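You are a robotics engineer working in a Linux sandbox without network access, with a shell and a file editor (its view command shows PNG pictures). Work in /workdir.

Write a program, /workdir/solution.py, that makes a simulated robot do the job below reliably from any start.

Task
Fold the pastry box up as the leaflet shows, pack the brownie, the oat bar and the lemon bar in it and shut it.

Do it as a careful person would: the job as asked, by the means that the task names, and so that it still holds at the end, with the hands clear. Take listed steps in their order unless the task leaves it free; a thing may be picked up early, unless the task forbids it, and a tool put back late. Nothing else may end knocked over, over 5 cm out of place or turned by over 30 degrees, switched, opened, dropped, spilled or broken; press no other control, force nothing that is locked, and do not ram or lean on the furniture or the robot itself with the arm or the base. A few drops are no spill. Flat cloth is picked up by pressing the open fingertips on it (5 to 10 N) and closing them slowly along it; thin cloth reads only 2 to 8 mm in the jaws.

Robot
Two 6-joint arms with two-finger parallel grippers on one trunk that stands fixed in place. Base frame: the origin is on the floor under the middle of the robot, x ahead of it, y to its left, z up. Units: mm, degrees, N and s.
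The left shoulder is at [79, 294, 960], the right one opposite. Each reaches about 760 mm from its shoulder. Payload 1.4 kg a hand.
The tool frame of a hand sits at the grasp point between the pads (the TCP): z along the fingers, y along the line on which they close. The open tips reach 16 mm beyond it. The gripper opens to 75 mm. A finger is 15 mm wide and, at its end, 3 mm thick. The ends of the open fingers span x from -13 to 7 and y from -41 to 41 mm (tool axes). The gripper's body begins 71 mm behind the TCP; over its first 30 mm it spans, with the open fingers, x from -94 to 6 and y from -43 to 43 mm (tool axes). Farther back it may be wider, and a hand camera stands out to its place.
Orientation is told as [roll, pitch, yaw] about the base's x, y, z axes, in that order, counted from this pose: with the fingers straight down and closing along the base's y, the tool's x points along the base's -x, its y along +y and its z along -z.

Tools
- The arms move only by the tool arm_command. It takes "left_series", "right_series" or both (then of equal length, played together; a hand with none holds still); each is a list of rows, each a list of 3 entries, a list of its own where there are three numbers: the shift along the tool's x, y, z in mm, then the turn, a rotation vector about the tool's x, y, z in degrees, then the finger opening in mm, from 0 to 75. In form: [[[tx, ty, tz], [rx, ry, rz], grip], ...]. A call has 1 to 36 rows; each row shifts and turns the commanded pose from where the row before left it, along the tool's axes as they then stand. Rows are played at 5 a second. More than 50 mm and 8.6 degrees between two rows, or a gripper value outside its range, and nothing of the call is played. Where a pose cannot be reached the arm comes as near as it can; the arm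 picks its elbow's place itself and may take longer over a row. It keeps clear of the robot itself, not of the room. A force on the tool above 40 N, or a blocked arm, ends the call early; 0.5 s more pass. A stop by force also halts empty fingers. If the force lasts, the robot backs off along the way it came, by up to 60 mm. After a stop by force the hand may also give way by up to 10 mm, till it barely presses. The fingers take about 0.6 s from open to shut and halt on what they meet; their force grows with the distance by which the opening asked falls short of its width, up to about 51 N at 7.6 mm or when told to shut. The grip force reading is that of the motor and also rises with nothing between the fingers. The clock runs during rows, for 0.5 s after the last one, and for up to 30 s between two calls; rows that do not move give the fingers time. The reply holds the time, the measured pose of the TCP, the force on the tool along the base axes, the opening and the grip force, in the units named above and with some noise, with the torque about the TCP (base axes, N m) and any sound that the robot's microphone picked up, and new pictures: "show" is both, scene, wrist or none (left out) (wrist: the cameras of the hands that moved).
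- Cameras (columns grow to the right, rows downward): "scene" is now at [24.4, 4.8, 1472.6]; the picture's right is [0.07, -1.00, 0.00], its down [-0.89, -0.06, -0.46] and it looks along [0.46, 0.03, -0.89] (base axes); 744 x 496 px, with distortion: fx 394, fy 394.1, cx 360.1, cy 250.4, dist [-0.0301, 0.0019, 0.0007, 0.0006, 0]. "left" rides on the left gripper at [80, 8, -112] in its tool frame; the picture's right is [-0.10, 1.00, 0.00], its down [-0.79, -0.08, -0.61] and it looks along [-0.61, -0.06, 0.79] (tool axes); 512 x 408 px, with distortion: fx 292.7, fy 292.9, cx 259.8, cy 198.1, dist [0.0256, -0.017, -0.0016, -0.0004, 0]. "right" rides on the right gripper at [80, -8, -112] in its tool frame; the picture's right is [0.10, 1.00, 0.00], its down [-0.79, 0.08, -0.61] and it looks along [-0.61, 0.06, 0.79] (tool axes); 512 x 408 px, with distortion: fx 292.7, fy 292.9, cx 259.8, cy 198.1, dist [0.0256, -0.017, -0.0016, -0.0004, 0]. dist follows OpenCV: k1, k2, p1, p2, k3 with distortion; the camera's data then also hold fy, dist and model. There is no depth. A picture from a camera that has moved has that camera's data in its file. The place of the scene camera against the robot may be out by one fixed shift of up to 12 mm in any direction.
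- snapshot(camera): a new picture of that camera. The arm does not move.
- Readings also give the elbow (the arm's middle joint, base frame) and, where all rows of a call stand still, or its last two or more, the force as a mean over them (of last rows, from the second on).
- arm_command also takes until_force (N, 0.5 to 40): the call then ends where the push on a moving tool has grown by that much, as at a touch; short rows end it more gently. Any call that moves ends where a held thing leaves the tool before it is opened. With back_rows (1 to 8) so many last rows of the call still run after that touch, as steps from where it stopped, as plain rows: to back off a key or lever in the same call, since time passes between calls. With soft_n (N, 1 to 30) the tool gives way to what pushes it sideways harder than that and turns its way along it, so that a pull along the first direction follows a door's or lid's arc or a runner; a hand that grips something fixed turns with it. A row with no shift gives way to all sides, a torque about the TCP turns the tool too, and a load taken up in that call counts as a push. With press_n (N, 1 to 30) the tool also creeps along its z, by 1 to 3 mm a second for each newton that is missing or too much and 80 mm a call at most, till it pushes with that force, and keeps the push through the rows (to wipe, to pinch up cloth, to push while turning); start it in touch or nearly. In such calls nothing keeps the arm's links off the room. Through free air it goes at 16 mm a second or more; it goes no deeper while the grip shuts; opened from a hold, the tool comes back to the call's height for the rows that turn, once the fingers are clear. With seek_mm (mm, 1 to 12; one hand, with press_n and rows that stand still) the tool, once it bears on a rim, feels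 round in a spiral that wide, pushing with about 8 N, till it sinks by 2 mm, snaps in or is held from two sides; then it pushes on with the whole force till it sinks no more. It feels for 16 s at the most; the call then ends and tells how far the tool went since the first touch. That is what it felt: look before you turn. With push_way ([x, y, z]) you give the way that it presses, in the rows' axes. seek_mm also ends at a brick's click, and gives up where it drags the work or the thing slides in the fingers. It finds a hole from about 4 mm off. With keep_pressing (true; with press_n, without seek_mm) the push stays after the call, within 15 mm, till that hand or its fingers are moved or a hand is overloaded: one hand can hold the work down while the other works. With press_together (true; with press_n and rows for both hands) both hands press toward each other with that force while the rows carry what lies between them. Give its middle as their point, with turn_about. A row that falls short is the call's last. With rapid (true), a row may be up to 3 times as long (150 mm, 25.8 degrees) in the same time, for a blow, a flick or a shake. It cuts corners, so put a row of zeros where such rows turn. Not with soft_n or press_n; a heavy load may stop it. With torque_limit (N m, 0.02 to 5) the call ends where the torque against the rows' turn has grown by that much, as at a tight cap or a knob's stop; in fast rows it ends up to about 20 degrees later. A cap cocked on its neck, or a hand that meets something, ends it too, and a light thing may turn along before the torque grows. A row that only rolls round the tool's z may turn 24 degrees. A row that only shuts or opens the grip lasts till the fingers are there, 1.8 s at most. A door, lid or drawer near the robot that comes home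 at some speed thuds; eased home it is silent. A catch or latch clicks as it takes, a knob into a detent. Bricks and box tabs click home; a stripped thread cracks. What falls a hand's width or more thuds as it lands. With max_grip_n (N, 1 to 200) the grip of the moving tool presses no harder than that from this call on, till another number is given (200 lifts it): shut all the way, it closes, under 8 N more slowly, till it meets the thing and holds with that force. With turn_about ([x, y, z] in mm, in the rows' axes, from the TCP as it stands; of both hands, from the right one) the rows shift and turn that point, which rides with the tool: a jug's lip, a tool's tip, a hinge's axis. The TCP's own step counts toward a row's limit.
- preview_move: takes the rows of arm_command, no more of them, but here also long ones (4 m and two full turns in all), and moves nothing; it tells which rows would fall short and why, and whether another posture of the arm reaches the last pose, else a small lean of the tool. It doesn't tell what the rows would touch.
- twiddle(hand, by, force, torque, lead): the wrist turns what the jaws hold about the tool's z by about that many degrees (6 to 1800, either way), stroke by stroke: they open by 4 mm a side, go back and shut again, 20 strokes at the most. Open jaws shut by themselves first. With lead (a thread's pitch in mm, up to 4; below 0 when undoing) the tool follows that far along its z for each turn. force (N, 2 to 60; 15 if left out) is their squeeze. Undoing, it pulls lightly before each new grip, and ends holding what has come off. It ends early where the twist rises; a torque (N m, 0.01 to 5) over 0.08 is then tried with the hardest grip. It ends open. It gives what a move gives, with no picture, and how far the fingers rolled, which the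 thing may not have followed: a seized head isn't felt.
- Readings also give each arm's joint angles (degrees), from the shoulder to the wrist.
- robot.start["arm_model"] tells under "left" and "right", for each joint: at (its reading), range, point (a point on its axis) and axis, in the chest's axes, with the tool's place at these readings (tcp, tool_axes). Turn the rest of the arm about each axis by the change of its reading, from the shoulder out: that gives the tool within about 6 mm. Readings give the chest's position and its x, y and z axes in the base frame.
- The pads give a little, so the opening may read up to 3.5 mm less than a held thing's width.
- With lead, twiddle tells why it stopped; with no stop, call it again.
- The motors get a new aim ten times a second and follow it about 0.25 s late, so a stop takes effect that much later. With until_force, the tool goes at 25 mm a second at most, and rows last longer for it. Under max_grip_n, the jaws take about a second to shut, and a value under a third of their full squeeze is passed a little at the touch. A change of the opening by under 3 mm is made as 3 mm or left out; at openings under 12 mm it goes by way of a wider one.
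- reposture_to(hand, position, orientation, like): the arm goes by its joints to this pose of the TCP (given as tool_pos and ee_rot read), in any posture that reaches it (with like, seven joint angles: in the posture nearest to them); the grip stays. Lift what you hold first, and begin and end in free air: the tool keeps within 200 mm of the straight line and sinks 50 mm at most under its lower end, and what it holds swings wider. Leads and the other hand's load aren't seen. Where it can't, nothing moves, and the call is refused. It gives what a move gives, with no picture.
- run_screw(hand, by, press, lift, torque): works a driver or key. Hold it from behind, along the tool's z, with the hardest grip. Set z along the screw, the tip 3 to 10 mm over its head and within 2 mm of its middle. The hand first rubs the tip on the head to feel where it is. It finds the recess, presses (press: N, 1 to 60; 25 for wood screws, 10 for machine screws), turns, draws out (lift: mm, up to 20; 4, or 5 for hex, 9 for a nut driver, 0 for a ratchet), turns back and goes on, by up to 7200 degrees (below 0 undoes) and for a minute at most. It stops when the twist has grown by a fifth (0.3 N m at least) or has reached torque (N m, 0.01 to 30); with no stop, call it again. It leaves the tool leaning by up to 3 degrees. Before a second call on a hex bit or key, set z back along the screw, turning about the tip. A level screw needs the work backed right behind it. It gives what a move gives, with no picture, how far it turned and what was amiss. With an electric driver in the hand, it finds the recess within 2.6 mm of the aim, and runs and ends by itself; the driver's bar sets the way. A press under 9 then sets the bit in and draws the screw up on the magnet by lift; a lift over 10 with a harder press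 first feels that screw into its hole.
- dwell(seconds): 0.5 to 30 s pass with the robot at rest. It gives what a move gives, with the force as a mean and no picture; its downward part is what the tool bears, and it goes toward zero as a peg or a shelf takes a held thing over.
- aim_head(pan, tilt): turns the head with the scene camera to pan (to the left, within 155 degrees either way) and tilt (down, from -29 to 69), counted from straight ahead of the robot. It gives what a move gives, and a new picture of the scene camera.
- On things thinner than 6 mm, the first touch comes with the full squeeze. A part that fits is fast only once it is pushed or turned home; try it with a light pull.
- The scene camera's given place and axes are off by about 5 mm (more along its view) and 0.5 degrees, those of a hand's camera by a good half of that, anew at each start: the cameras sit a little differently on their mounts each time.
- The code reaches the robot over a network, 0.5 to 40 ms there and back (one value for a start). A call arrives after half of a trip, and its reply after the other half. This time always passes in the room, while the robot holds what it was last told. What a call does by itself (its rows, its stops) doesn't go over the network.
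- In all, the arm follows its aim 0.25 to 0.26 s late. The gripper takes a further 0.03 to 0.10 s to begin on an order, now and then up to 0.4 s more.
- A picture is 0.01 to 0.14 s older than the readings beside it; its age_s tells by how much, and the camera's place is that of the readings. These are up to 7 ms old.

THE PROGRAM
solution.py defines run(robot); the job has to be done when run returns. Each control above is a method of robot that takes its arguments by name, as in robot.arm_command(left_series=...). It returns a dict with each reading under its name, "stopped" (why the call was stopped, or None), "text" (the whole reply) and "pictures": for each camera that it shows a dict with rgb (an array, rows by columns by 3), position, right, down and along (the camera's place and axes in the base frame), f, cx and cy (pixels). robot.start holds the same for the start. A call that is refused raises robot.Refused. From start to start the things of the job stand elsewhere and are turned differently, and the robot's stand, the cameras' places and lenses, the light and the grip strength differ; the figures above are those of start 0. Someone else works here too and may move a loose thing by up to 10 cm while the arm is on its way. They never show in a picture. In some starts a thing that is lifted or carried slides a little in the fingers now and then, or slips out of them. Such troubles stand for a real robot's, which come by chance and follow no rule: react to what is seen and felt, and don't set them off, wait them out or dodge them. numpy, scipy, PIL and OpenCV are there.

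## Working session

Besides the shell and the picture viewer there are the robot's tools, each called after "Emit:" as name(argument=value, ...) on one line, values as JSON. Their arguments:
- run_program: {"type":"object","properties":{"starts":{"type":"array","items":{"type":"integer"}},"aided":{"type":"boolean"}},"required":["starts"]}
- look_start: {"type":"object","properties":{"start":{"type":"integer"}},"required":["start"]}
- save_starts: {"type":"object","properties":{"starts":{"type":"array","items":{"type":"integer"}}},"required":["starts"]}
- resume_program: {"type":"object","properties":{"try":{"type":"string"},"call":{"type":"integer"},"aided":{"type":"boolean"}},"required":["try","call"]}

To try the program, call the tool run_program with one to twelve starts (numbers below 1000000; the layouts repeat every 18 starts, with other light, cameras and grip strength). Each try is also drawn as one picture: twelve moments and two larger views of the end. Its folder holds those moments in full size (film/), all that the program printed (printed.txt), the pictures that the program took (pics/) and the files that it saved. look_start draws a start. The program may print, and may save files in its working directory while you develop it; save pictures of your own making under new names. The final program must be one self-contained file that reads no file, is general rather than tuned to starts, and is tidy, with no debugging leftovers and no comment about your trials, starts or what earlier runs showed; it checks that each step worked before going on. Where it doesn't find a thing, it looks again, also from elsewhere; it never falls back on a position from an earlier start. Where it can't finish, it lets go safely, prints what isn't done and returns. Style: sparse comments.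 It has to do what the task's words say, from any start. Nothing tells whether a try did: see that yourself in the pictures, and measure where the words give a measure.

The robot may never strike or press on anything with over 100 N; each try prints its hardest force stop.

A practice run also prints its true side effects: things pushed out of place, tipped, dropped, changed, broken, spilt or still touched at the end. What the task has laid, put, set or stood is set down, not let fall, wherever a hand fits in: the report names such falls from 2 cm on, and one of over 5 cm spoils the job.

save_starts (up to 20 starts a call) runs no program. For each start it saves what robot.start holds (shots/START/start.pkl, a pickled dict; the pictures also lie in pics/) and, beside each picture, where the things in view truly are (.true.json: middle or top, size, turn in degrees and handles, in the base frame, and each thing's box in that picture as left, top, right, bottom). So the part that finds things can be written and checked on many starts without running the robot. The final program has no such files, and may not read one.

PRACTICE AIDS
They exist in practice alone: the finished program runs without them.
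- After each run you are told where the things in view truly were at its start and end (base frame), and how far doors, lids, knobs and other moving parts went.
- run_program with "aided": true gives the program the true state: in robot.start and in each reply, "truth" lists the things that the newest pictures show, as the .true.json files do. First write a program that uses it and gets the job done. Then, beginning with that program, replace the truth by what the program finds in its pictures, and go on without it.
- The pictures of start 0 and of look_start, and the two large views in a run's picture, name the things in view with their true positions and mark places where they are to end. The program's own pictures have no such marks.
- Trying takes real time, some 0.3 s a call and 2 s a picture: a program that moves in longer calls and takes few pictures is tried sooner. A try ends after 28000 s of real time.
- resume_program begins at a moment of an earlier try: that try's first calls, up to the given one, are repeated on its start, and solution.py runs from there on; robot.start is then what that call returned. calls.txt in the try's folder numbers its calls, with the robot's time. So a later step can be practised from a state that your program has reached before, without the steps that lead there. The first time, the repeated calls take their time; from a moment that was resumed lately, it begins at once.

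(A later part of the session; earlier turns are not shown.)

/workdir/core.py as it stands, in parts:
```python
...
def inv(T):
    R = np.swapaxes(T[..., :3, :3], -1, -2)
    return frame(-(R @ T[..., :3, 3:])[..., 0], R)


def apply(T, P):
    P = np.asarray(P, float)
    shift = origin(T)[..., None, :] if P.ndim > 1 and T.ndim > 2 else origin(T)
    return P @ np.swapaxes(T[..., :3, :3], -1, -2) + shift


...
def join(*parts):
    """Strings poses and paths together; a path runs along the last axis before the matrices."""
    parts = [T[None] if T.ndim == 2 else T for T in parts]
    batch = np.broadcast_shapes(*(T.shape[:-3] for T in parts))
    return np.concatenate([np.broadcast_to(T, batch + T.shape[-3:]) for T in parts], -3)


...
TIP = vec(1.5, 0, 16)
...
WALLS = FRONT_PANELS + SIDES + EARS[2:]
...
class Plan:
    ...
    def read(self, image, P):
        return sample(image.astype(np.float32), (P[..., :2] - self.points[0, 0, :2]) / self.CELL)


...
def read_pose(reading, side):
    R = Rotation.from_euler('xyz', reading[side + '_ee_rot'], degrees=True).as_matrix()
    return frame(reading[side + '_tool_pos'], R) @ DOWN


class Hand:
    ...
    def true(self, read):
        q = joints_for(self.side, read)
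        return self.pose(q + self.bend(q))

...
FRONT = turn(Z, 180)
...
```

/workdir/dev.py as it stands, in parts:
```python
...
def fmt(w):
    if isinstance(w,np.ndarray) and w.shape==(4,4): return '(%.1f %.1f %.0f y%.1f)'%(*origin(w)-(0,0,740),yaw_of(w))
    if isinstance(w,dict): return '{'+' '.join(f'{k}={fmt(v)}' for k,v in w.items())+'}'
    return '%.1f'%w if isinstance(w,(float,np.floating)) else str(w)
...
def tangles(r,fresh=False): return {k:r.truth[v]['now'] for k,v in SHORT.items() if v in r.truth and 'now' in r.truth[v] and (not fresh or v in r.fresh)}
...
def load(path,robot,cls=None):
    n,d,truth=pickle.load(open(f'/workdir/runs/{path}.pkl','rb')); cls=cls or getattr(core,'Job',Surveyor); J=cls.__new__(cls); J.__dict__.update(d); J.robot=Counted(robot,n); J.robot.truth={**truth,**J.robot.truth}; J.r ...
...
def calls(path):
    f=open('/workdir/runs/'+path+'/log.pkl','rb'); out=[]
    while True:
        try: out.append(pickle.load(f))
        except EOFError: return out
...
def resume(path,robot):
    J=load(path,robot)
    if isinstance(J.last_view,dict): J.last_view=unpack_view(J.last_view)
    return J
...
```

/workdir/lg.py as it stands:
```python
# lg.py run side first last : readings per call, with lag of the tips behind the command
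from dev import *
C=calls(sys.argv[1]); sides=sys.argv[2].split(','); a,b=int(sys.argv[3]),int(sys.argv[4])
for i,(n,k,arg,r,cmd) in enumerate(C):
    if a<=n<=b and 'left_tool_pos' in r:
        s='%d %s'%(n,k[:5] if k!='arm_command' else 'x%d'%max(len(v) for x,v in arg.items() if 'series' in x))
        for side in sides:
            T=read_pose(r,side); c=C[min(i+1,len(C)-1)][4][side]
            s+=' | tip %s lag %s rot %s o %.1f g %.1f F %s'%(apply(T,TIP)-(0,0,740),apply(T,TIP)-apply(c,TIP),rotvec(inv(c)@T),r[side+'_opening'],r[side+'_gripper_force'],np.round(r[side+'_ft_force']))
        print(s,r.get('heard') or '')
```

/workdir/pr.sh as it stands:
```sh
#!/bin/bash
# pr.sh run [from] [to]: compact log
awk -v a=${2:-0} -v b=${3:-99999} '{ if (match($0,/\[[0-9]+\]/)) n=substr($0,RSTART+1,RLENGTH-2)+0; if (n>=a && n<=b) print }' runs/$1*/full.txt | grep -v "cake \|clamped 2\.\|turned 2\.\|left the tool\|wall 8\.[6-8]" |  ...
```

```bash
cd /workdir; python3 lg.py 090_start25 left,right 740 756 | cut -c1-230; python3 ov.py 090_start25 757 825; cat mont.py
```

```text
740 x3 | tip [331.5 249.6 189.3] lag [ 0.4 -0.3 -1.3] rot [-0.1  0.6 -0. ] o 0.0 g 39.8 F [ 0. -0.  0.] | tip [ 520.2 -123.4   82.1] lag [-1.6  2.1 -0. ] rot [-0.  -0.3 -0.4] o 0.0 g 40.7 F [ 0.  0. -0.] 
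741 x10 | tip [331.5 249.6 189.3] lag [ 0.4 -0.3 -1.3] rot [-0.1  0.6 -0. ] o 0.0 g 40.7 F [-0. -0.  1.] | tip [ 490.6 -274.5   80.4] lag [-0.9  1.2 -1.7] rot [ 0.2 -0.3 -0.1] o 0.0 g 40.0 F [ 3. -1. -1.] 
743 x6 | tip [331.5 249.6 189.3] lag [ 0.4 -0.3 -1.3] rot [-0.1  0.6 -0. ] o 0.0 g 40.9 F [-0. -0.  0.] | tip [ 493.9 -261.4   63. ] lag [0.7 0.8 1.8] rot [-0.1 -0.4 -0.1] o 0.0 g 40.3 F [ 0. -2.  4.] 
744 x5 | tip [331.5 249.6 189.3] lag [ 0.4 -0.3 -1.3] rot [-0.1  0.6 -0. ] o 0.0 g 40.0 F [-1.  0. -0.] | tip [ 494.1 -261.9   61.7] lag [1.  5.9 8.7] rot [-2.  -0.2  0.6] o 0.0 g 40.5 F [ 2. -4. 11.] 
745 x13 | tip [502.3 124.5 142.9] lag [-0.8  0.3 -3.3] rot [-0.7 -0.   0.1] o 0.0 g 40.0 F [0. 0. 1.] | tip [ 494.1 -261.8   61.7] lag [1.  6.  8.7] rot [-2.  -0.2  0.6] o 0.0 g 40.9 F [ 2. -3. 10.] 
746 x7 | tip [513.1  90.9 127. ] lag [-1.3 -0.7 -3.6] rot [-0.1  0.1 -0.2] o 0.0 g 39.7 F [-2.  0.  0.] | tip [ 494.1 -261.8   61.7] lag [1.  6.  8.7] rot [-2.  -0.2  0.6] o 0.0 g 40.9 F [ 0. -4. 11.] 
747 x31 | tip [ 480.3 -182.9  165.7] lag [  0.2 -18.   40.9] rot [9.1 1.8 0.8] o 0.0 g 39.9 F [-8. 13. 17.] | tip [ 492.9 -272.2   60.3] lag [-0.2 -4.4  7.3] rot [ 0.4 -0.4  0.8] o 0.0 g 41.2 F [  0. -11.  17.] 
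748 x6 | tip [ 483.5 -177.4  145.3] lag [  3.3 -12.4  20.4] rot [5.3 0.1 0.3] o 0.0 g 40.4 F [-3.  4.  8.] | tip [ 493.2 -254.5  152.1] lag [-0.5 -4.  -6.4] rot [ 1.6 -0.  -1. ] o 0.0 g 41.4 F [-6. -0. -3.] 
749 x27 | tip [ 494.5 -208.3  123.3] lag [ 17.6 -22.6  45.5] rot [10.  -2.9  1.2] o 0.0 g 40.4 F [-2.  8. 16.] | tip [ 492.8 -253.1   70.9] lag [-0.4  1.  -0.4] rot [ 0.2  0.  -0.5] o 0.0 g 40.7 F [-2.  0.  0.] 
750 x2 | tip [ 494.5 -208.3  123.2] lag [ 17.6 -22.6  45.4] rot [10.1 -2.9  1.2] o 0.0 g 39.7 F [-3.  8. 16.] | tip [ 492.6 -258.4   73.1] lag [ 0.2  1.4 -3.8] rot [ 0.2 -0.1 -0.8] o 0.0 g 41.1 F [ 2. -1. -1.] 
751 x5 | tip [ 494.5 -208.4  123.2] lag [ 17.6 -22.7  45.4] rot [10.1 -2.9  1.2] o 0.0 g 40.0 F [-2.  8. 17.] | tip [ 487.6 -291.3  104.7] lag [-0.9  0.6 -3.3] rot [ 0.1 -0.1 -0.3] o 0.0 g 41.2 F [-1.  1. -1.] 
752 x5 | tip [ 495.  -209.4  113.5] lag [ 18.6 -22.5  43.2] rot [ 9.7 -3.3  0.7] o 0.0 g 40.2 F [-2.  7. 16.] | tip [ 487.7 -291.4  104.8] lag [-0.8  0.5 -3.2] rot [ 0.1 -0.1 -0.3] o 0.0 g 40.2 F [-1.  0. -1.] 
753 x16 | tip [ 494.8 -209.1  159.5] lag [ -0.5  -0.1 -10.2] rot [-0.7  0.4 -0.3] o 0.0 g 39.7 F [ 1. -1. -1.] | tip [ 487.8 -291.4  104.9] lag [-0.7  0.5 -3.1] rot [ 0.1 -0.2 -0.3] o 0.0 g 40.4 F [-1.  1. -1.] 
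754 x3 | tip [ 486.1 -194.   172.7] lag [-1.8 -0.1 -7.4] rot [-0.6  0.3 -0.4] o 0.0 g 39.9 F [ 4. -3.  0.] | tip [ 487.8 -291.4  104.9] lag [-0.7  0.5 -3.1] rot [ 0.1 -0.2 -0.3] o 0.0 g 41.0 F [-1.  0.  0.] 
756 x15 | tip [317.9 204.8 187.4] lag [ 0.1 -1.5 -3.4] rot [-0.1  0.3  0.1] o 0.0 g 39.9 F [ 2. -1.  0.] | tip [ 487.9 -291.4  105.2] lag [-0.6  0.5 -2.8] rot [ 0.1 -0.2 -0.3] o 0.0 g 40.7 F [ 0.  0. -1.] 
import sys,cv2,numpy as np
# usage: mont.py out cols scale files...   (hand pictures are turned upright with prefix r:)
out,cols,sc=sys.argv[1],int(sys.argv[2]),float(sys.argv[3]); ims=[]
for f in sys.argv[4:]:
    r=f.startswith('r:'); f=f[2:] if r else f
    im=cv2.imread(f)
    if r: im=im[::-1,::-1].copy()
    im=cv2.resize(im,None,fx=sc,fy=sc,interpolation=cv2.INTER_CUBIC if sc>1 else cv2.INTER_AREA)
    cv2.putText(im,f.split('/')[-1][:-4],(4,14),0,0.45,(0,255,255),1); ims.append(im)
H=max(i.shape[0] for i in ims);W=max(i.shape[1] for i in ims);n=-(-len(ims)//cols)
M=np.zeros((H*n,W*cols,3),np.uint8)
for k,i in enumerate(ims): M[k//cols*H:k//cols*H+i.shape[0],k%cols*W:k%cols*W+i.shape[1]]=i
cv2.imwrite(out,M)
```

View /workdir/v/a.png

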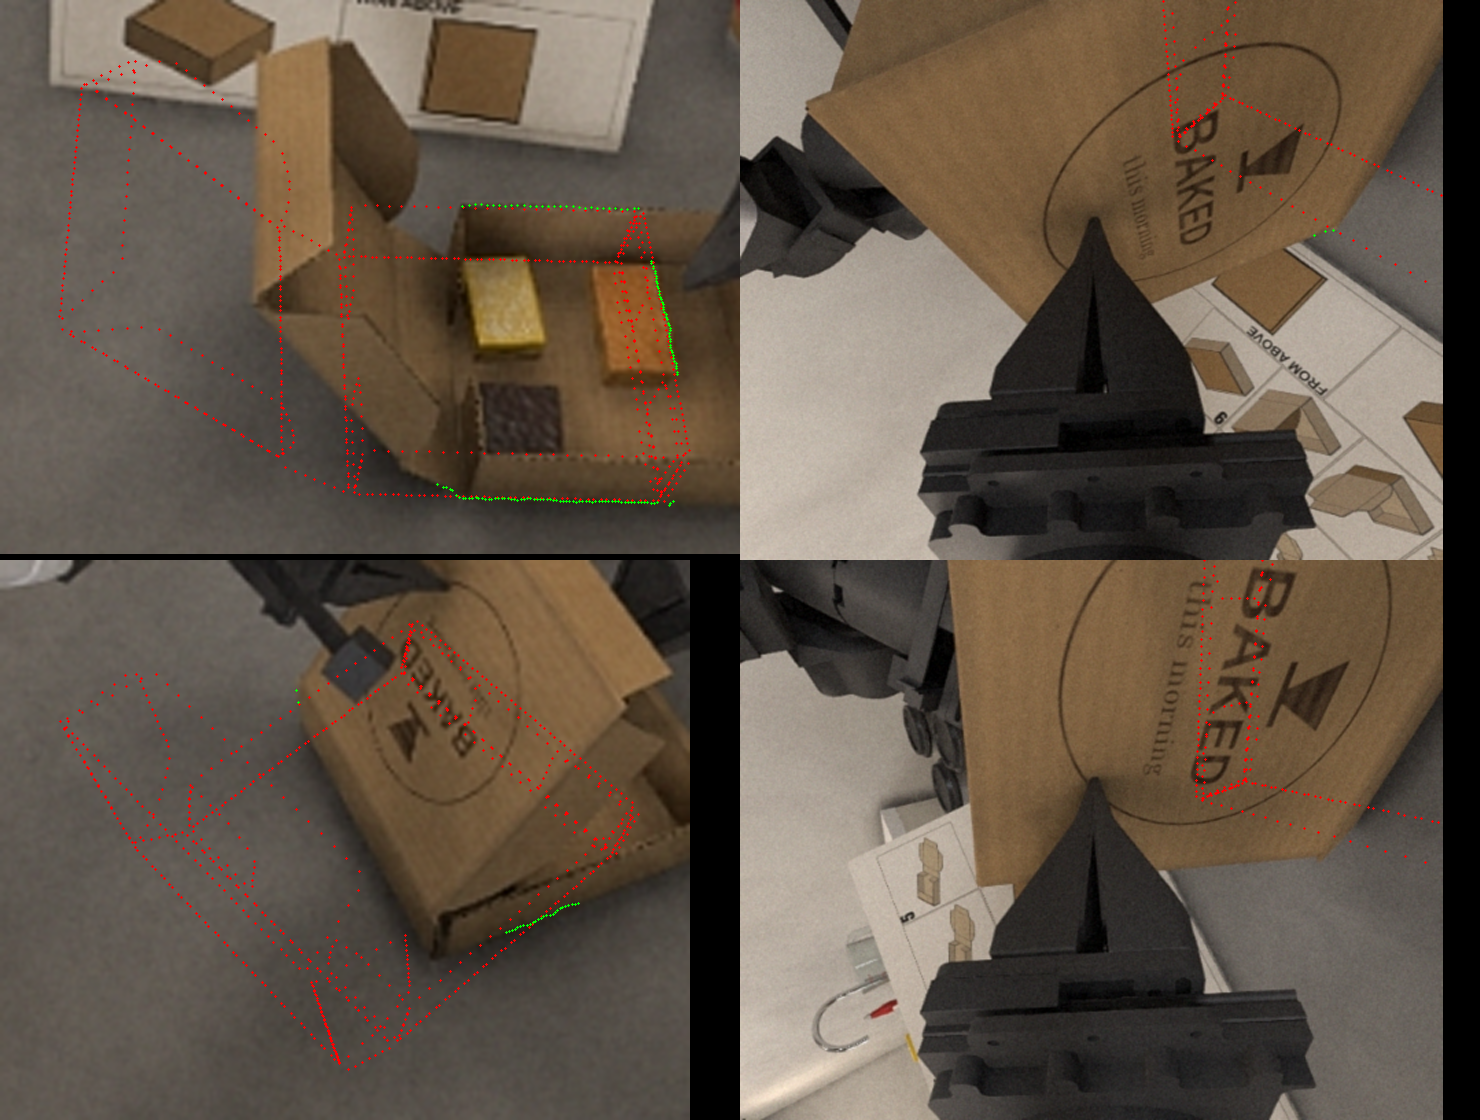

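```bash
cd /workdir; cat > e1.py <<'E'
from dev import *
class R: start={'truth':[]}; Refused=Exception
for run,ck,a,b in (('090_start18',598,605,608),('090_start23',582,588,591),('090_start23',601,607,610),('090_start25',534,540,545),('089_start0',525,531,535)):
    J=resume('%s/ck%04d'%(run,ck),R()); C=calls(run); print(run,fmt(J.box),{k:round(v) for k,v in tangles(J.robot).items() if k in WALLS})
    for i,(n,k,arg,r,c) in enumerate(C):
        if a<=n<=b and k=='arm_command' and 'right_series' in arg:
            h=J.hands['right']; F=FRONT@inv(J.box); T=F@h.true(read_pose(r,'right'))
            print(' ',n,len(arg['right_series']),'tip',apply(T,TIP),'o',r['right_opening'],'g',r['right_gripper_force'],'F',F[:3,:3]@r['right_ft_force'],'Fl',np.round(r['left_ft_force']),(r['stopped'] or '')[:22])
E
python3 e1.py; ls runs/090_start23/film | tail -2; python3 ov.py 090_start23 582 601
```

```text
090_start18 (361.7 58.0 0 y6.0) {'front': 43, 'top': 0, 'inner': 31, 'near side': 82, 'near front ear': 89, 'near back ear': 86, 'far side': 78, 'far front ear': 90, 'far back ear': 79}
  605 36 tip [46.7 80.6 56.3] o 41.9 g 0.1 F [-1.1 10.2 20.3] Fl [ 1.  0. 18.] 
  606 22 tip [49.8 79.5 53.9] o 31.0 g 22.0 F [-11.3   5.1  33.2] Fl [ 1.  0. 19.] 
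  607 9 tip [55.3 79.3 60.9] o 31.7 g 2.9 F [3.4 2.  4.7] Fl [-0.  0.  2.] stopped in row 4 (righ
090_start23 (353.3 85.2 0 y26.3) {'front': 49, 'top': 1, 'inner': 29, 'near side': 72, 'near front ear': 89, 'near back ear': 89, 'far side': 83, 'far front ear': 89, 'far back ear': 89}
  589 36 tip [77.  88.5 57.1] o 43.7 g 0.1 F [-3.3 12.8 29.7] Fl [ 2.  1. 22.] 
  590 22 tip [76.  87.8 62.7] o 40.3 g 0.1 F [-2.9  3.8 13.2] Fl [0. 0. 0.] stopped in row 6 (righ
090_start23 (350.5 88.6 0 y25.7) {'front': 53, 'top': 6, 'inner': 30, 'near side': 78, 'near front ear': 90, 'near back ear': 89, 'far side': 81, 'far front ear': 90, 'far back ear': 89}
  608 36 tip [74.8 81.5 57.5] o 43.3 g 0.2 F [-1.9 11.1 27.3] Fl [ 1.  2. 21.] 
  609 22 tip [78.8 78.6 60.7] o 36.6 g 0.0 F [-1.2  2.9 11.2] Fl [-0.  0.  2.] stopped in row 12 (rig
090_start25 (431.3 -111.2 0 y19.8) {'front': 48, 'top': 0, 'inner': 28, 'near side': 83, 'near front ear': 90, 'near back ear': 90, 'far side': 83, 'far front ear': 86, 'far back ear': 86}
  541 36 tip [46.  75.2 47.1] o 43.8 g 0.1 F [-2.2  3.3  6.9] Fl [-0.  1. 20.] 
  542 22 tip [47.5 84.4 33.2] o 26.8 g 12.7 F [ 0.6  1.9 12.3] Fl [-1.  0. 21.] 
  543 9 tip [50.3 85.7 29.4] o 26.4 g 2.1 F [-0.9  0.4  0.7] Fl [-0.  0.  6.] stopped in row 3 (righ
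  545 6 tip [51.1 86.  25.5] o 26.4 g 3.0 F [ 4.4 -0.6 14.6] Fl [-0.  0. 24.] 
089_start0 (334.2 108.0 0 y18.5) {'front': 48, 'top': 1, 'inner': 30, 'near side': 82, 'near front ear': 89, 'near back ear': 89, 'far side': 81, 'far front ear': 89, 'far back ear': 87}
  531 36 tip [62.  76.6 52.2] o 43.7 g 0.0 F [ 1.2  6.4 14.1] Fl [ 1.  2. 19.] 
  532 22 tip [66.4 84.3 27.7] o 26.1 g 4.0 F [-0.8  1.  10.1] Fl [ 2.  2. 21.] 
  533 9 tip [69.3 84.3 26.9] o 26.1 g 3.4 F [ 0.   0.7 -0.2] Fl [ 0. -1.  0.] stopped in row 1 (righ
  535 8 tip [68.8 85.9 20.3] o 25.7 g 2.8 F [-1.4 -1.5 19.8] Fl [ 0.  0. 20.] 
10_1359s.png
11_1376s.png
```

View /workdir/v/a.png

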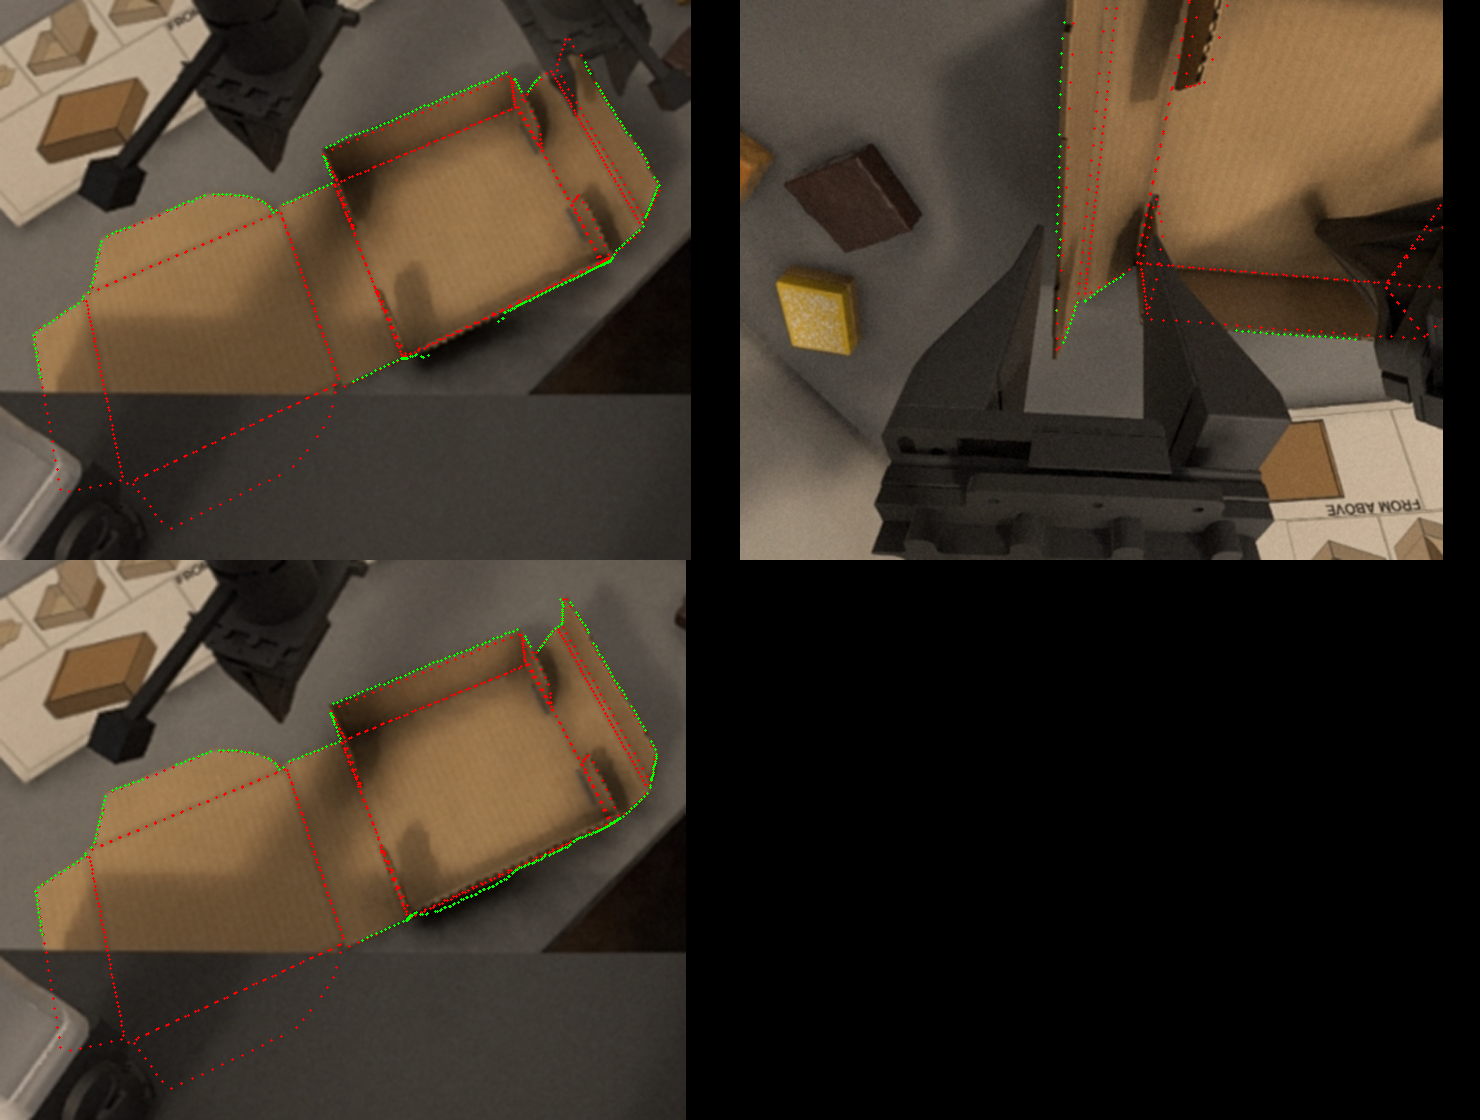

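```bash
cd /workdir; cat > e1.py <<'E'
from dev import *
import glob,re
for run in sorted(glob.glob('runs/089*')+glob.glob('runs/090*')):
    log=open(run+'/full.txt').read().split('\n'); cks=sorted(int(f[-8:-4]) for f in glob.glob(run+'/ck*.pkl'))
    class R: pass
    def tr(n):
        r=R(); r.truth=pickle.load(open(run+'/ck%04d.pkl'%n,'rb'))[2]; return tangles(r)
    out=[]
    for l in log:
        m=re.match(r'\[(\d+)\] Ear (\w+) (\w+) ear (\w+) (\[.*\])',l)
        if m and int(m[1]) in cks[:-1]:
            n=int(m[1]); a,b=tr(n),tr(cks[cks.index(n)+1]); s=m[2]+' side'
            out.append('%s%s%s %s %.0f>%.0f'%(m[2][0],m[3][0],m[4][0].upper(),re.sub(r'\s+',' ',m[5].replace('.','')).replace('[ ','['),a[s],b[s]))
    if out: print(run[5:],' | '.join(out))
E
python3 e1.py
```

```text
089_start0 ffL [-1 -12 90 0] 88>84 | ffL [1 0 152 0] 84>83 | nfR [1 -12 152 0] 88>83 | fbL [-1 0 147 0] 83>84 | nbL [1 0 90 0] 83>83 | nbR [-1 -12 152 14] 83>82
089_start5 ffL [-1 -12 70 0] 88>84 | ffL [1 0 152 0] 84>83 | nfR [1 -12 152 0] 88>84 | fbL [-1 0 152 0] 83>84 | nbL [1 0 90 0] 84>83 | nbR [-1 -12 152 0] 83>81
090_start16 ffL [-1 0 110 0] 88>83 | ffL [1 0 152 0] 83>80 | nfR [1 -24 152 0] 88>83 | fbL [-1 24 147 0] 80>79 | nbL [1 0 70 0] 83>82 | nbL [-1 0 152 0] 82>82
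090_start18 ffL [-1 -12 110 14] 88>84 | ffL [1 0 152 0] 84>82 | nfR [1 -24 152 0] 88>84 | fbL [-1 24 147 0] 82>78 | nbL [1 0 70 0] 85>83 | nbL [-1 0 147 0] 83>82
090_start21 ffL [-1 -12 90 0] 87>84 | ffL [1 0 152 0] 84>83 | nfR [1 -24 152 0] 88>83 | fbL [-1 12 147 0] 83>84 | nbL [1 0 110 0] 83>83
090_start23 ffL [-1 -12 70 0] 88>84 | ffL [1 0 152 0] 84>84 | nfR [1 -12 152 14] 76>73 | nfR [1 0 152 0] 73>75 | fbL [-1 0 152 0] 84>83 | nbR [-1 -24 152 0] 75>75
090_start25 ffL [-1 -24 70 0] 87>83 | ffR [1 -24 147 0] 83>82 | nfR [1 0 152 0] 88>83 | fbL [-1 12 147 0] 82>83 | nbR [-1 -12 152 0] 83>83
090_start27 nfR [1 0 152 0] 88>84 | fbL [-1 12 147 0] 87>84 | nbL [1 0 90 0] 84>83 | ffR [1 -12 152 0] 84>83 | nbL [-1 0 152 0] 83>82
```

```bash
cd /workdir; ./pr.sh 090_start23 150 380 | grep -v "calibrated\|sure by\|follow 0\|HELD" | cut -c1-140 | head -50; ./pr.sh 090_start21 474 517 | cut -c1-140; python3 ov.py 090_start21 497 515
```

```text
[162] pinched 58.0 True 48.1
[170] obs 270/345 near side 41>42 (43) err [10.5 0.7 -0.2]
[170] place 5 15 12.1 2 (350.8 156.1 0 y84.2)
[170] carry oat bar right (445.5 -76.4 0 y9.0) (538.8 -240.5 0 y74.3) [-11. 0. 4.5] 0.0
[172] close oat bar (450.7 -75.0 0 y9.2) [5.3 1.5 0. ] 0.8 1.0 true [440. -74.] -170.0
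[174] gripped 44.8 5.9
[177] lowered 44.8
[179] carry lemon bar right (638.5 72.4 0 y-98.5) (624.7 -156.7 0 y-135.7) [19.4 1.2 9. ] 55.0
[181] close lemon bar (637.0 77.9 0 y-97.1) [-1.4 5.5 0. ] 0.6 1.0 true [626. 72.] 83.0
[181] carry lemon bar right (637.0 77.9 0 y-97.1) (641.8 -139.9 0 y-135.7) [13. 2.3 9. ] 55.0
[183] close lemon bar (637.2 79.1 0 y-96.1) [0.1 1.2 0. ] 0.6 1.0 true [626. 72.] 83.0
[185] gripped 41.8 1.7
[188] gripped 37.7 5.9
[191] lowered 37.7
[193] slide 43 (350.8 156.1 0 y84.2) 12.5
[213] rubbed {left=11.0 right=2.1} {left=4.7 right=-1.8}
[218] obs 162/219 err [ 9.9 1. -0. ]
[218] Fold near side left [-60. 1. 0.] 13.3
[224] squeezed 3.7
[230] clamped 6.7
[239] obs 359/387 near side 85>86 (88) err [ 9.8 -0.4 0.2]
[239] Pinch inner left [10. 1. 58.] 1.4
[245] pinched 7.0 False 45.5
[249] obs 285/320 inner 0>-1 (0) err [10.9 -0.5 0.5]
[249] place 4 14 15.5 23 (363.2 218.0 0 y37.1)
[249] slide 43 (363.2 218.0 0 y37.1) 12.5
[266] rubbed {left=5.2 right=4.8} {left=-1.9 right=1.1}
[272] obs 328/347 err [10.3 0.3 -0.3]
[272] slide 8 (363.2 218.0 0 y37.1) 13.8
[283] rubbed {left=0.0 right=6.8} {left=-17.6 right=1.8}
[288] obs 300/324 err [ 9.9 0.3 -0.6]
 off: {'near side': '86/76'}
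[288] Pinch inner left [-10. -1. 58.] 12.7
[308] pinched 51.0 False 44.0
[314] obs 382/411 inner 22>23 (22) err [ 9.3 0.2 -0.6]
 off: {'near side': '86/76'}
[314] Pinch inner left [-10. -1. 58.] 13.8
 [332] stopped row 7 (left hand): the force on the tool passed its limit at 41 N (the readings are from after the stop); 
[333] TROUBLE stopped in row 7 (left hand): the force on the tool passed its limit at 41 N (the readings are from after the stop); the comma
[339] obs 355/369 inner 23>43 (42) err [9.7 0.2 0.2]
 off: {'near side': '86/76'}
[339] Ear far front ear left [ -1. -12. 70. 0.] 17.1
[348] clamped 1.9
[350] turned 1.9
[358] obs 311/372 far front ear 37>37 (36) err [9.9 1. 0.3]
 off: {'near side': '86/76'}
[358] Ear far front ear left [ 1. 0. 152. 0.] 15.7
[368] clamped 1.9
[370] turned 1.9
[380] obs 370/406 far front ear 89>89 (89) err [10.5 0.8 0.3]
[474] obs 349/356 near back ear 62>62 (63) err [-10.5 -3.5 0. ]
[474] place 4 10 14.1 8 (321.1 141.7 0 y12.2)
[474] slide 48 (321.1 141.7 0 y12.2) 8.1
[490] rubbed {left=4.9 right=6.3} {left=-1.0 right=-1.3}
[496] obs 28/390 err [-14.7 -8.7 -18.1]
[497] obs 250/348 err [-9.6 -3. -0.3]
[497] slide 17 (321.1 141.7 0 y12.2) 15.0
[507] rubbed {left=3.6 right=6.4} {left=-2.0 right=-0.5}
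[512] obs 129/299 err [-4.3 0.4 -2.3]
[513] obs 138/289 err [-10. -1.3 -0.6]
[515] obs 135/289 err [-10. -1.3 -0.6]
[516] obs 135/289 err [-10. -1.3 -0.6]
[516] TROUBLE lost sight of the box
[517] obs 132/300 err [-4.2 0.4 -2.3]
```

```bash
cd /workdir; python3 lg.py 090_start23 left,right 277 285 | cut -c1-230; echo;  python3 lg.py 090_start21 left,right 478 492 | cut -c1-230; echo; python3 lg.py 090_start21 left,right 501 508 | cut -c1-230
```

```text
277 x6 | tip [259.2 393.2   0.4] lag [4.6 0.1 3.4] rot [ 0.5 -0.2 -0.2] o 0.0 g 36.6 F [-2. -1. 20.] | tip [401.9  94.7   8.3] lag [-1.4  0.4  2.4] rot [-0.2 -0.  -0. ] o 0.0 g 39.9 F [2. 1. 5.] 
278 x6 | tip [259.2 393.2   0.4] lag [4.6 0.1 3.4] rot [ 0.5 -0.2 -0.2] o 0.0 g 36.3 F [-1.  0. 19.] | tip [401.6  93.6   6.1] lag [3.5 5.1 9.2] rot [-0.1 -1.6  0.1] o 0.0 g 40.4 F [ 0.  1. 14.] 
280 x4 | tip [260.6 395.    1.3] lag [-22.6 -10.7   2. ] rot [-3.3  3.9  2. ] o 0.0 g 36.6 F [-7. -4. 14.] | tip [397.3  94.2   5.7] lag [21.3 13.4 11.2] rot [ 1.7 -5.  -0.4] o 0.0 g 40.1 F [ 5.  1. 14.] 
281 x4 | tip [282.6 403.9   1.5] lag [-26.  -11.1   0.5] rot [-4.2  4.1  2.6] o 0.0 g 36.5 F [-3. -1.  1.] | tip [391.8  94.3   6.6] lag [26.9 15.1 11.9] rot [ 2.6 -6.1 -0.6] o 0.0 g 40.3 F [ 5.  2. 12.] 
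282 x3 | tip [311.4 415.9   1.1] lag [-0.  -0.2  0.2] rot [-0.1 -0.   0.3] o 0.0 g 36.3 F [ 0.  0. -1.] | tip [388.9  93.9   6.2] lag [29.  16.4 12.1] rot [ 2.9 -6.8 -0.7] o 0.0 g 39.8 F [ 6.  1. 13.] 
283 x3 | tip [301.4 412.4  -0.7] lag [17.9  6.9  3.2] rot [ 2.9 -2.6 -1.6] o 0.0 g 36.4 F [ 4. -0.  5.] | tip [387.5  93.6   5.9] lag [30.3 16.9 12.1] rot [ 3.  -7.3 -0.7] o 0.0 g 39.5 F [ 4. -1. 12.] 
284 x3 | tip [286.6 405.9   4.3] lag [ 1.8 -0.2  0.2] rot [ 0.3 -0.  -0.5] o 0.0 g 36.2 F [ 1. -1. -1.] | tip [387.5  89.4  10.2] lag [ 1.1 -0.7 -1.6] rot [ 0.5 -0.  -0.2] o 0.0 g 40.0 F [-1. -1. -1.] 
285 x4 | tip [281.7 398.6  33. ] lag [-0.2 -0.3 -0.6] rot [0.3 0.3 0. ] o 0.0 g 36.4 F [ 0. -0. -2.] | tip [387.5  89.4  10.4] lag [ 1.1 -0.7 -1.4] rot [ 0.5 -0.  -0.2] o 0.0 g 40.1 F [-1.  1. -0.] 

478 x6 | tip [280.2 312.3   0.9] lag [-2.  -3.1  3.5] rot [0.1 1.  0. ] o 0.0 g 38.6 F [-0.  1. 14.] | tip [ 285.2 -108.5  190.1] lag [ 1.6 -2.3  1.3] rot [-0.1 -0.1  0. ] o 0.0 g 38.1 F [ 1.  0. -1.] 
479 x15 | tip [280.1 312.3   0.9] lag [-2.1 -3.1  3.6] rot [0.1 0.9 0. ] o 0.0 g 38.5 F [ 0.  2. 13.] | tip [403.5 133.6  33.7] lag [-0.1 -1.5  0.9] rot [ 0.1 -0.1  0.2] o 0.0 g 37.7 F [-2. -2.  0.] 
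480 x6 | tip [280.1 312.2   0.9] lag [-2.1 -3.2  3.6] rot [0.1 0.9 0. ] o 0.0 g 38.5 F [ 1.  2. 14.] | tip [407.3 140.2  10.8] lag [-0.1 -0.   2. ] rot [ 0.1 -0.1  0.1] o 0.0 g 38.4 F [-1. -2.  1.] 
481 x6 | tip [280.2 312.5   0.8] lag [-2.  -2.9  3.5] rot [0.1 0.9 0. ] o 0.0 g 38.6 F [-0.  1. 13.] | tip [406.7 139.4   7.6] lag [4.1 5.  9.1] rot [ 0.1 -1.9 -0. ] o 0.0 g 38.1 F [-1. -2.  9.] 
483 x6 | tip [286.2 316.1   1. ] lag [-20.3  -7.    3.3] rot [-2.   3.9  1. ] o 0.0 g 38.6 F [-4. -1.  8.] | tip [400.  136.2   7.6] lag [23.7 20.4 12.8] rot [ 1.4 -6.9 -0.5] o 0.0 g 38.2 F [5. 4. 8.] 
484 x6 | tip [295.4 317.1   1.2] lag [-21.8  -6.3   3.3] rot [-2.2  4.   0.7] o 0.0 g 38.8 F [-5. -1.  6.] | tip [384.2 127.2   7.3] lag [29.5 23.8 13.3] rot [ 1.6 -8.1 -0.6] o 0.0 g 38.0 F [ 4.  4. 11.] 
485 x6 | tip [306.9 317.1   0.9] lag [-21.4  -4.5   2.8] rot [-2.5  3.7  1. ] o 0.0 g 38.5 F [-4.  0.  8.] | tip [364.4 117.6   7.2] lag [31.9 25.  13.7] rot [ 2.2 -8.2 -0.8] o 0.0 g 38.5 F [ 7.  4. 10.] 
486 x6 | tip [319.7 315.1   1.4] lag [-18.8  -2.4   3.3] rot [-2.5  2.8  0.6] o 0.0 g 38.8 F [-4.  1.  2.] | tip [344.7 108.4   6.8] lag [31.2 22.8 13.1] rot [ 2.5 -8.1 -0.9] o 0.0 g 37.6 F [ 5.  2. 13.] 
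487 x6 | tip [327.7 312.    1.1] lag [-19.7   0.3   3.8] rot [-3.   2.7  0.8] o 0.0 g 38.7 F [-6.  2.  7.] | tip [330.5 104.    6.7] lag [32.7 22.1 12.2] rot [ 3.3 -8.1 -1.1] o 0.0 g 38.3 F [ 6.  2. 12.] 
488 x6 | tip [338.9 304.6   1. ] lag [-20.9   1.4   3.5] rot [-3.5  2.6  1. ] o 0.0 g 38.3 F [-4.  3.  7.] | tip [310.4  97.6   6.3] lag [29.5 18.9 11.2] rot [ 3.4 -6.9 -1.1] o 0.0 g 38.6 F [ 4. -1. 14.] 
489 x6 | tip [352.6 295.5   0.8] lag [-19.7   3.3   3.1] rot [-3.5  2.4  0.9] o 0.0 g 38.5 F [-4.  2.  7.] | tip [294.6  94.2   7.1] lag [26.8 15.8 11. ] rot [ 3.5 -6.1 -1.1] o 0.0 g 37.8 F [ 6.  1. 13.] 
490 x6 | tip [366.5 284.7   0.9] lag [-16.6   4.9   3.4] rot [-3.3  1.8  0.9] o 0.0 g 38.6 F [-4.  3.  8.] | tip [281.   92.5   6.8] lag [25.5 13.4  9.7] rot [ 4.  -5.  -1.1] o 0.0 g 38.2 F [ 6.  2. 14.] 
491 x3 | tip [365.2 285.4   6.5] lag [-0.9 -0.3  1.4] rot [-0.1  0.   0.1] o 0.0 g 38.7 F [ 2.  1. -1.] | tip [284.3  92.3  12.3] lag [ 1.8 -0.5 -0.7] rot [ 0.6 -0.1 -0.1] o 0.0 g 38.5 F [0. 0. 0.] 
492 x4 | tip [365.1 285.9  36. ] lag [-1.1  0.2  0.6] rot [-0.1 -0.   0. ] o 0.0 g 38.5 F [-0. -1. -1.] | tip [284.1  92.5  12.3] lag [ 1.6 -0.3 -0.7] rot [ 0.5 -0.1 -0.1] o 0.0 g 38.4 F [ 0.  0. -0.] 

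501 x15 | tip [307.5 347.8   1.8] lag [-2.5 -0.3  4. ] rot [ 0.1  0.8 -0. ] o 0.0 g 39.0 F [0. 0. 7.] | tip [415.4  50.1  30.3] lag [-0.3  0.5  1.1] rot [-0.3 -0.3 -0.2] o 0.0 g 38.4 F [-2. -1.  1.] 
502 x6 | tip [307.5 347.8   1.7] lag [-2.4 -0.3  3.9] rot [ 0.1  0.7 -0. ] o 0.0 g 39.0 F [ 0. -1.  7.] | tip [416.2  49.    5.7] lag [ 0.6 -0.8  1.5] rot [-0.2 -0.3 -0.1] o 0.0 g 38.3 F [4. 4. 2.] 
503 x6 | tip [307.5 347.7   1.7] lag [-2.4 -0.4  3.9] rot [ 0.1  0.7 -0. ] o 0.0 g 38.9 F [ 0. -1.  7.] | tip [415.7  48.7   3.8] lag [-1.   1.8  8. ] rot [-0.7  0.5 -0.1] o 0.0 g 38.0 F [-1. -1. 10.] 
505 x6 | tip [323.5 350.2   2.1] lag [-18.8  -2.7   4.1] rot [-0.1  3.9  0.5] o 0.0 g 38.3 F [-4.  1.  5.] | tip [405.5  47.1   3.7] lag [20.3 13.8  8.1] rot [-3.7 -3.8  0.9] o 0.0 g 38.0 F [ 4.  0. 12.] 
506 x6 | tip [337.8 350.4   2. ] lag [-20.3  -0.7   4.4] rot [-0.4  4.2  0.2] o 0.0 g 37.9 F [-4. -1.  7.] | tip [381.2  41.3   3.9] lag [23.  15.9  7.7] rot [-3.7 -4.8  1. ] o 0.0 g 37.9 F [ 8.  2. 12.] 
507 x5 | tip [356.6 348.1   1.7] lag [-17.6   0.7   4.3] rot [-0.8  3.7  0.3] o 0.0 g 38.9 F [-5.  1.  8.] | tip [359.   36.2   3.6] lag [21.8 15.1  6.7] rot [-3.5 -4.4  0.9] o 0.0 g 38.1 F [ 8.  2. 14.] 
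508 x3 | tip [355.  348.5   7.5] lag [0.5 0.4 1.1] rot [-0.2 -0.1  0. ] o 0.0 g 39.3 F [ 3.  1. -1.] | tip [359.5  33.3   8.9] lag [-0.7  0.2 -0.5] rot [-0.3 -0.   0.3] o 0.0 g 37.8 F [ 2.  1. -2.] 
```

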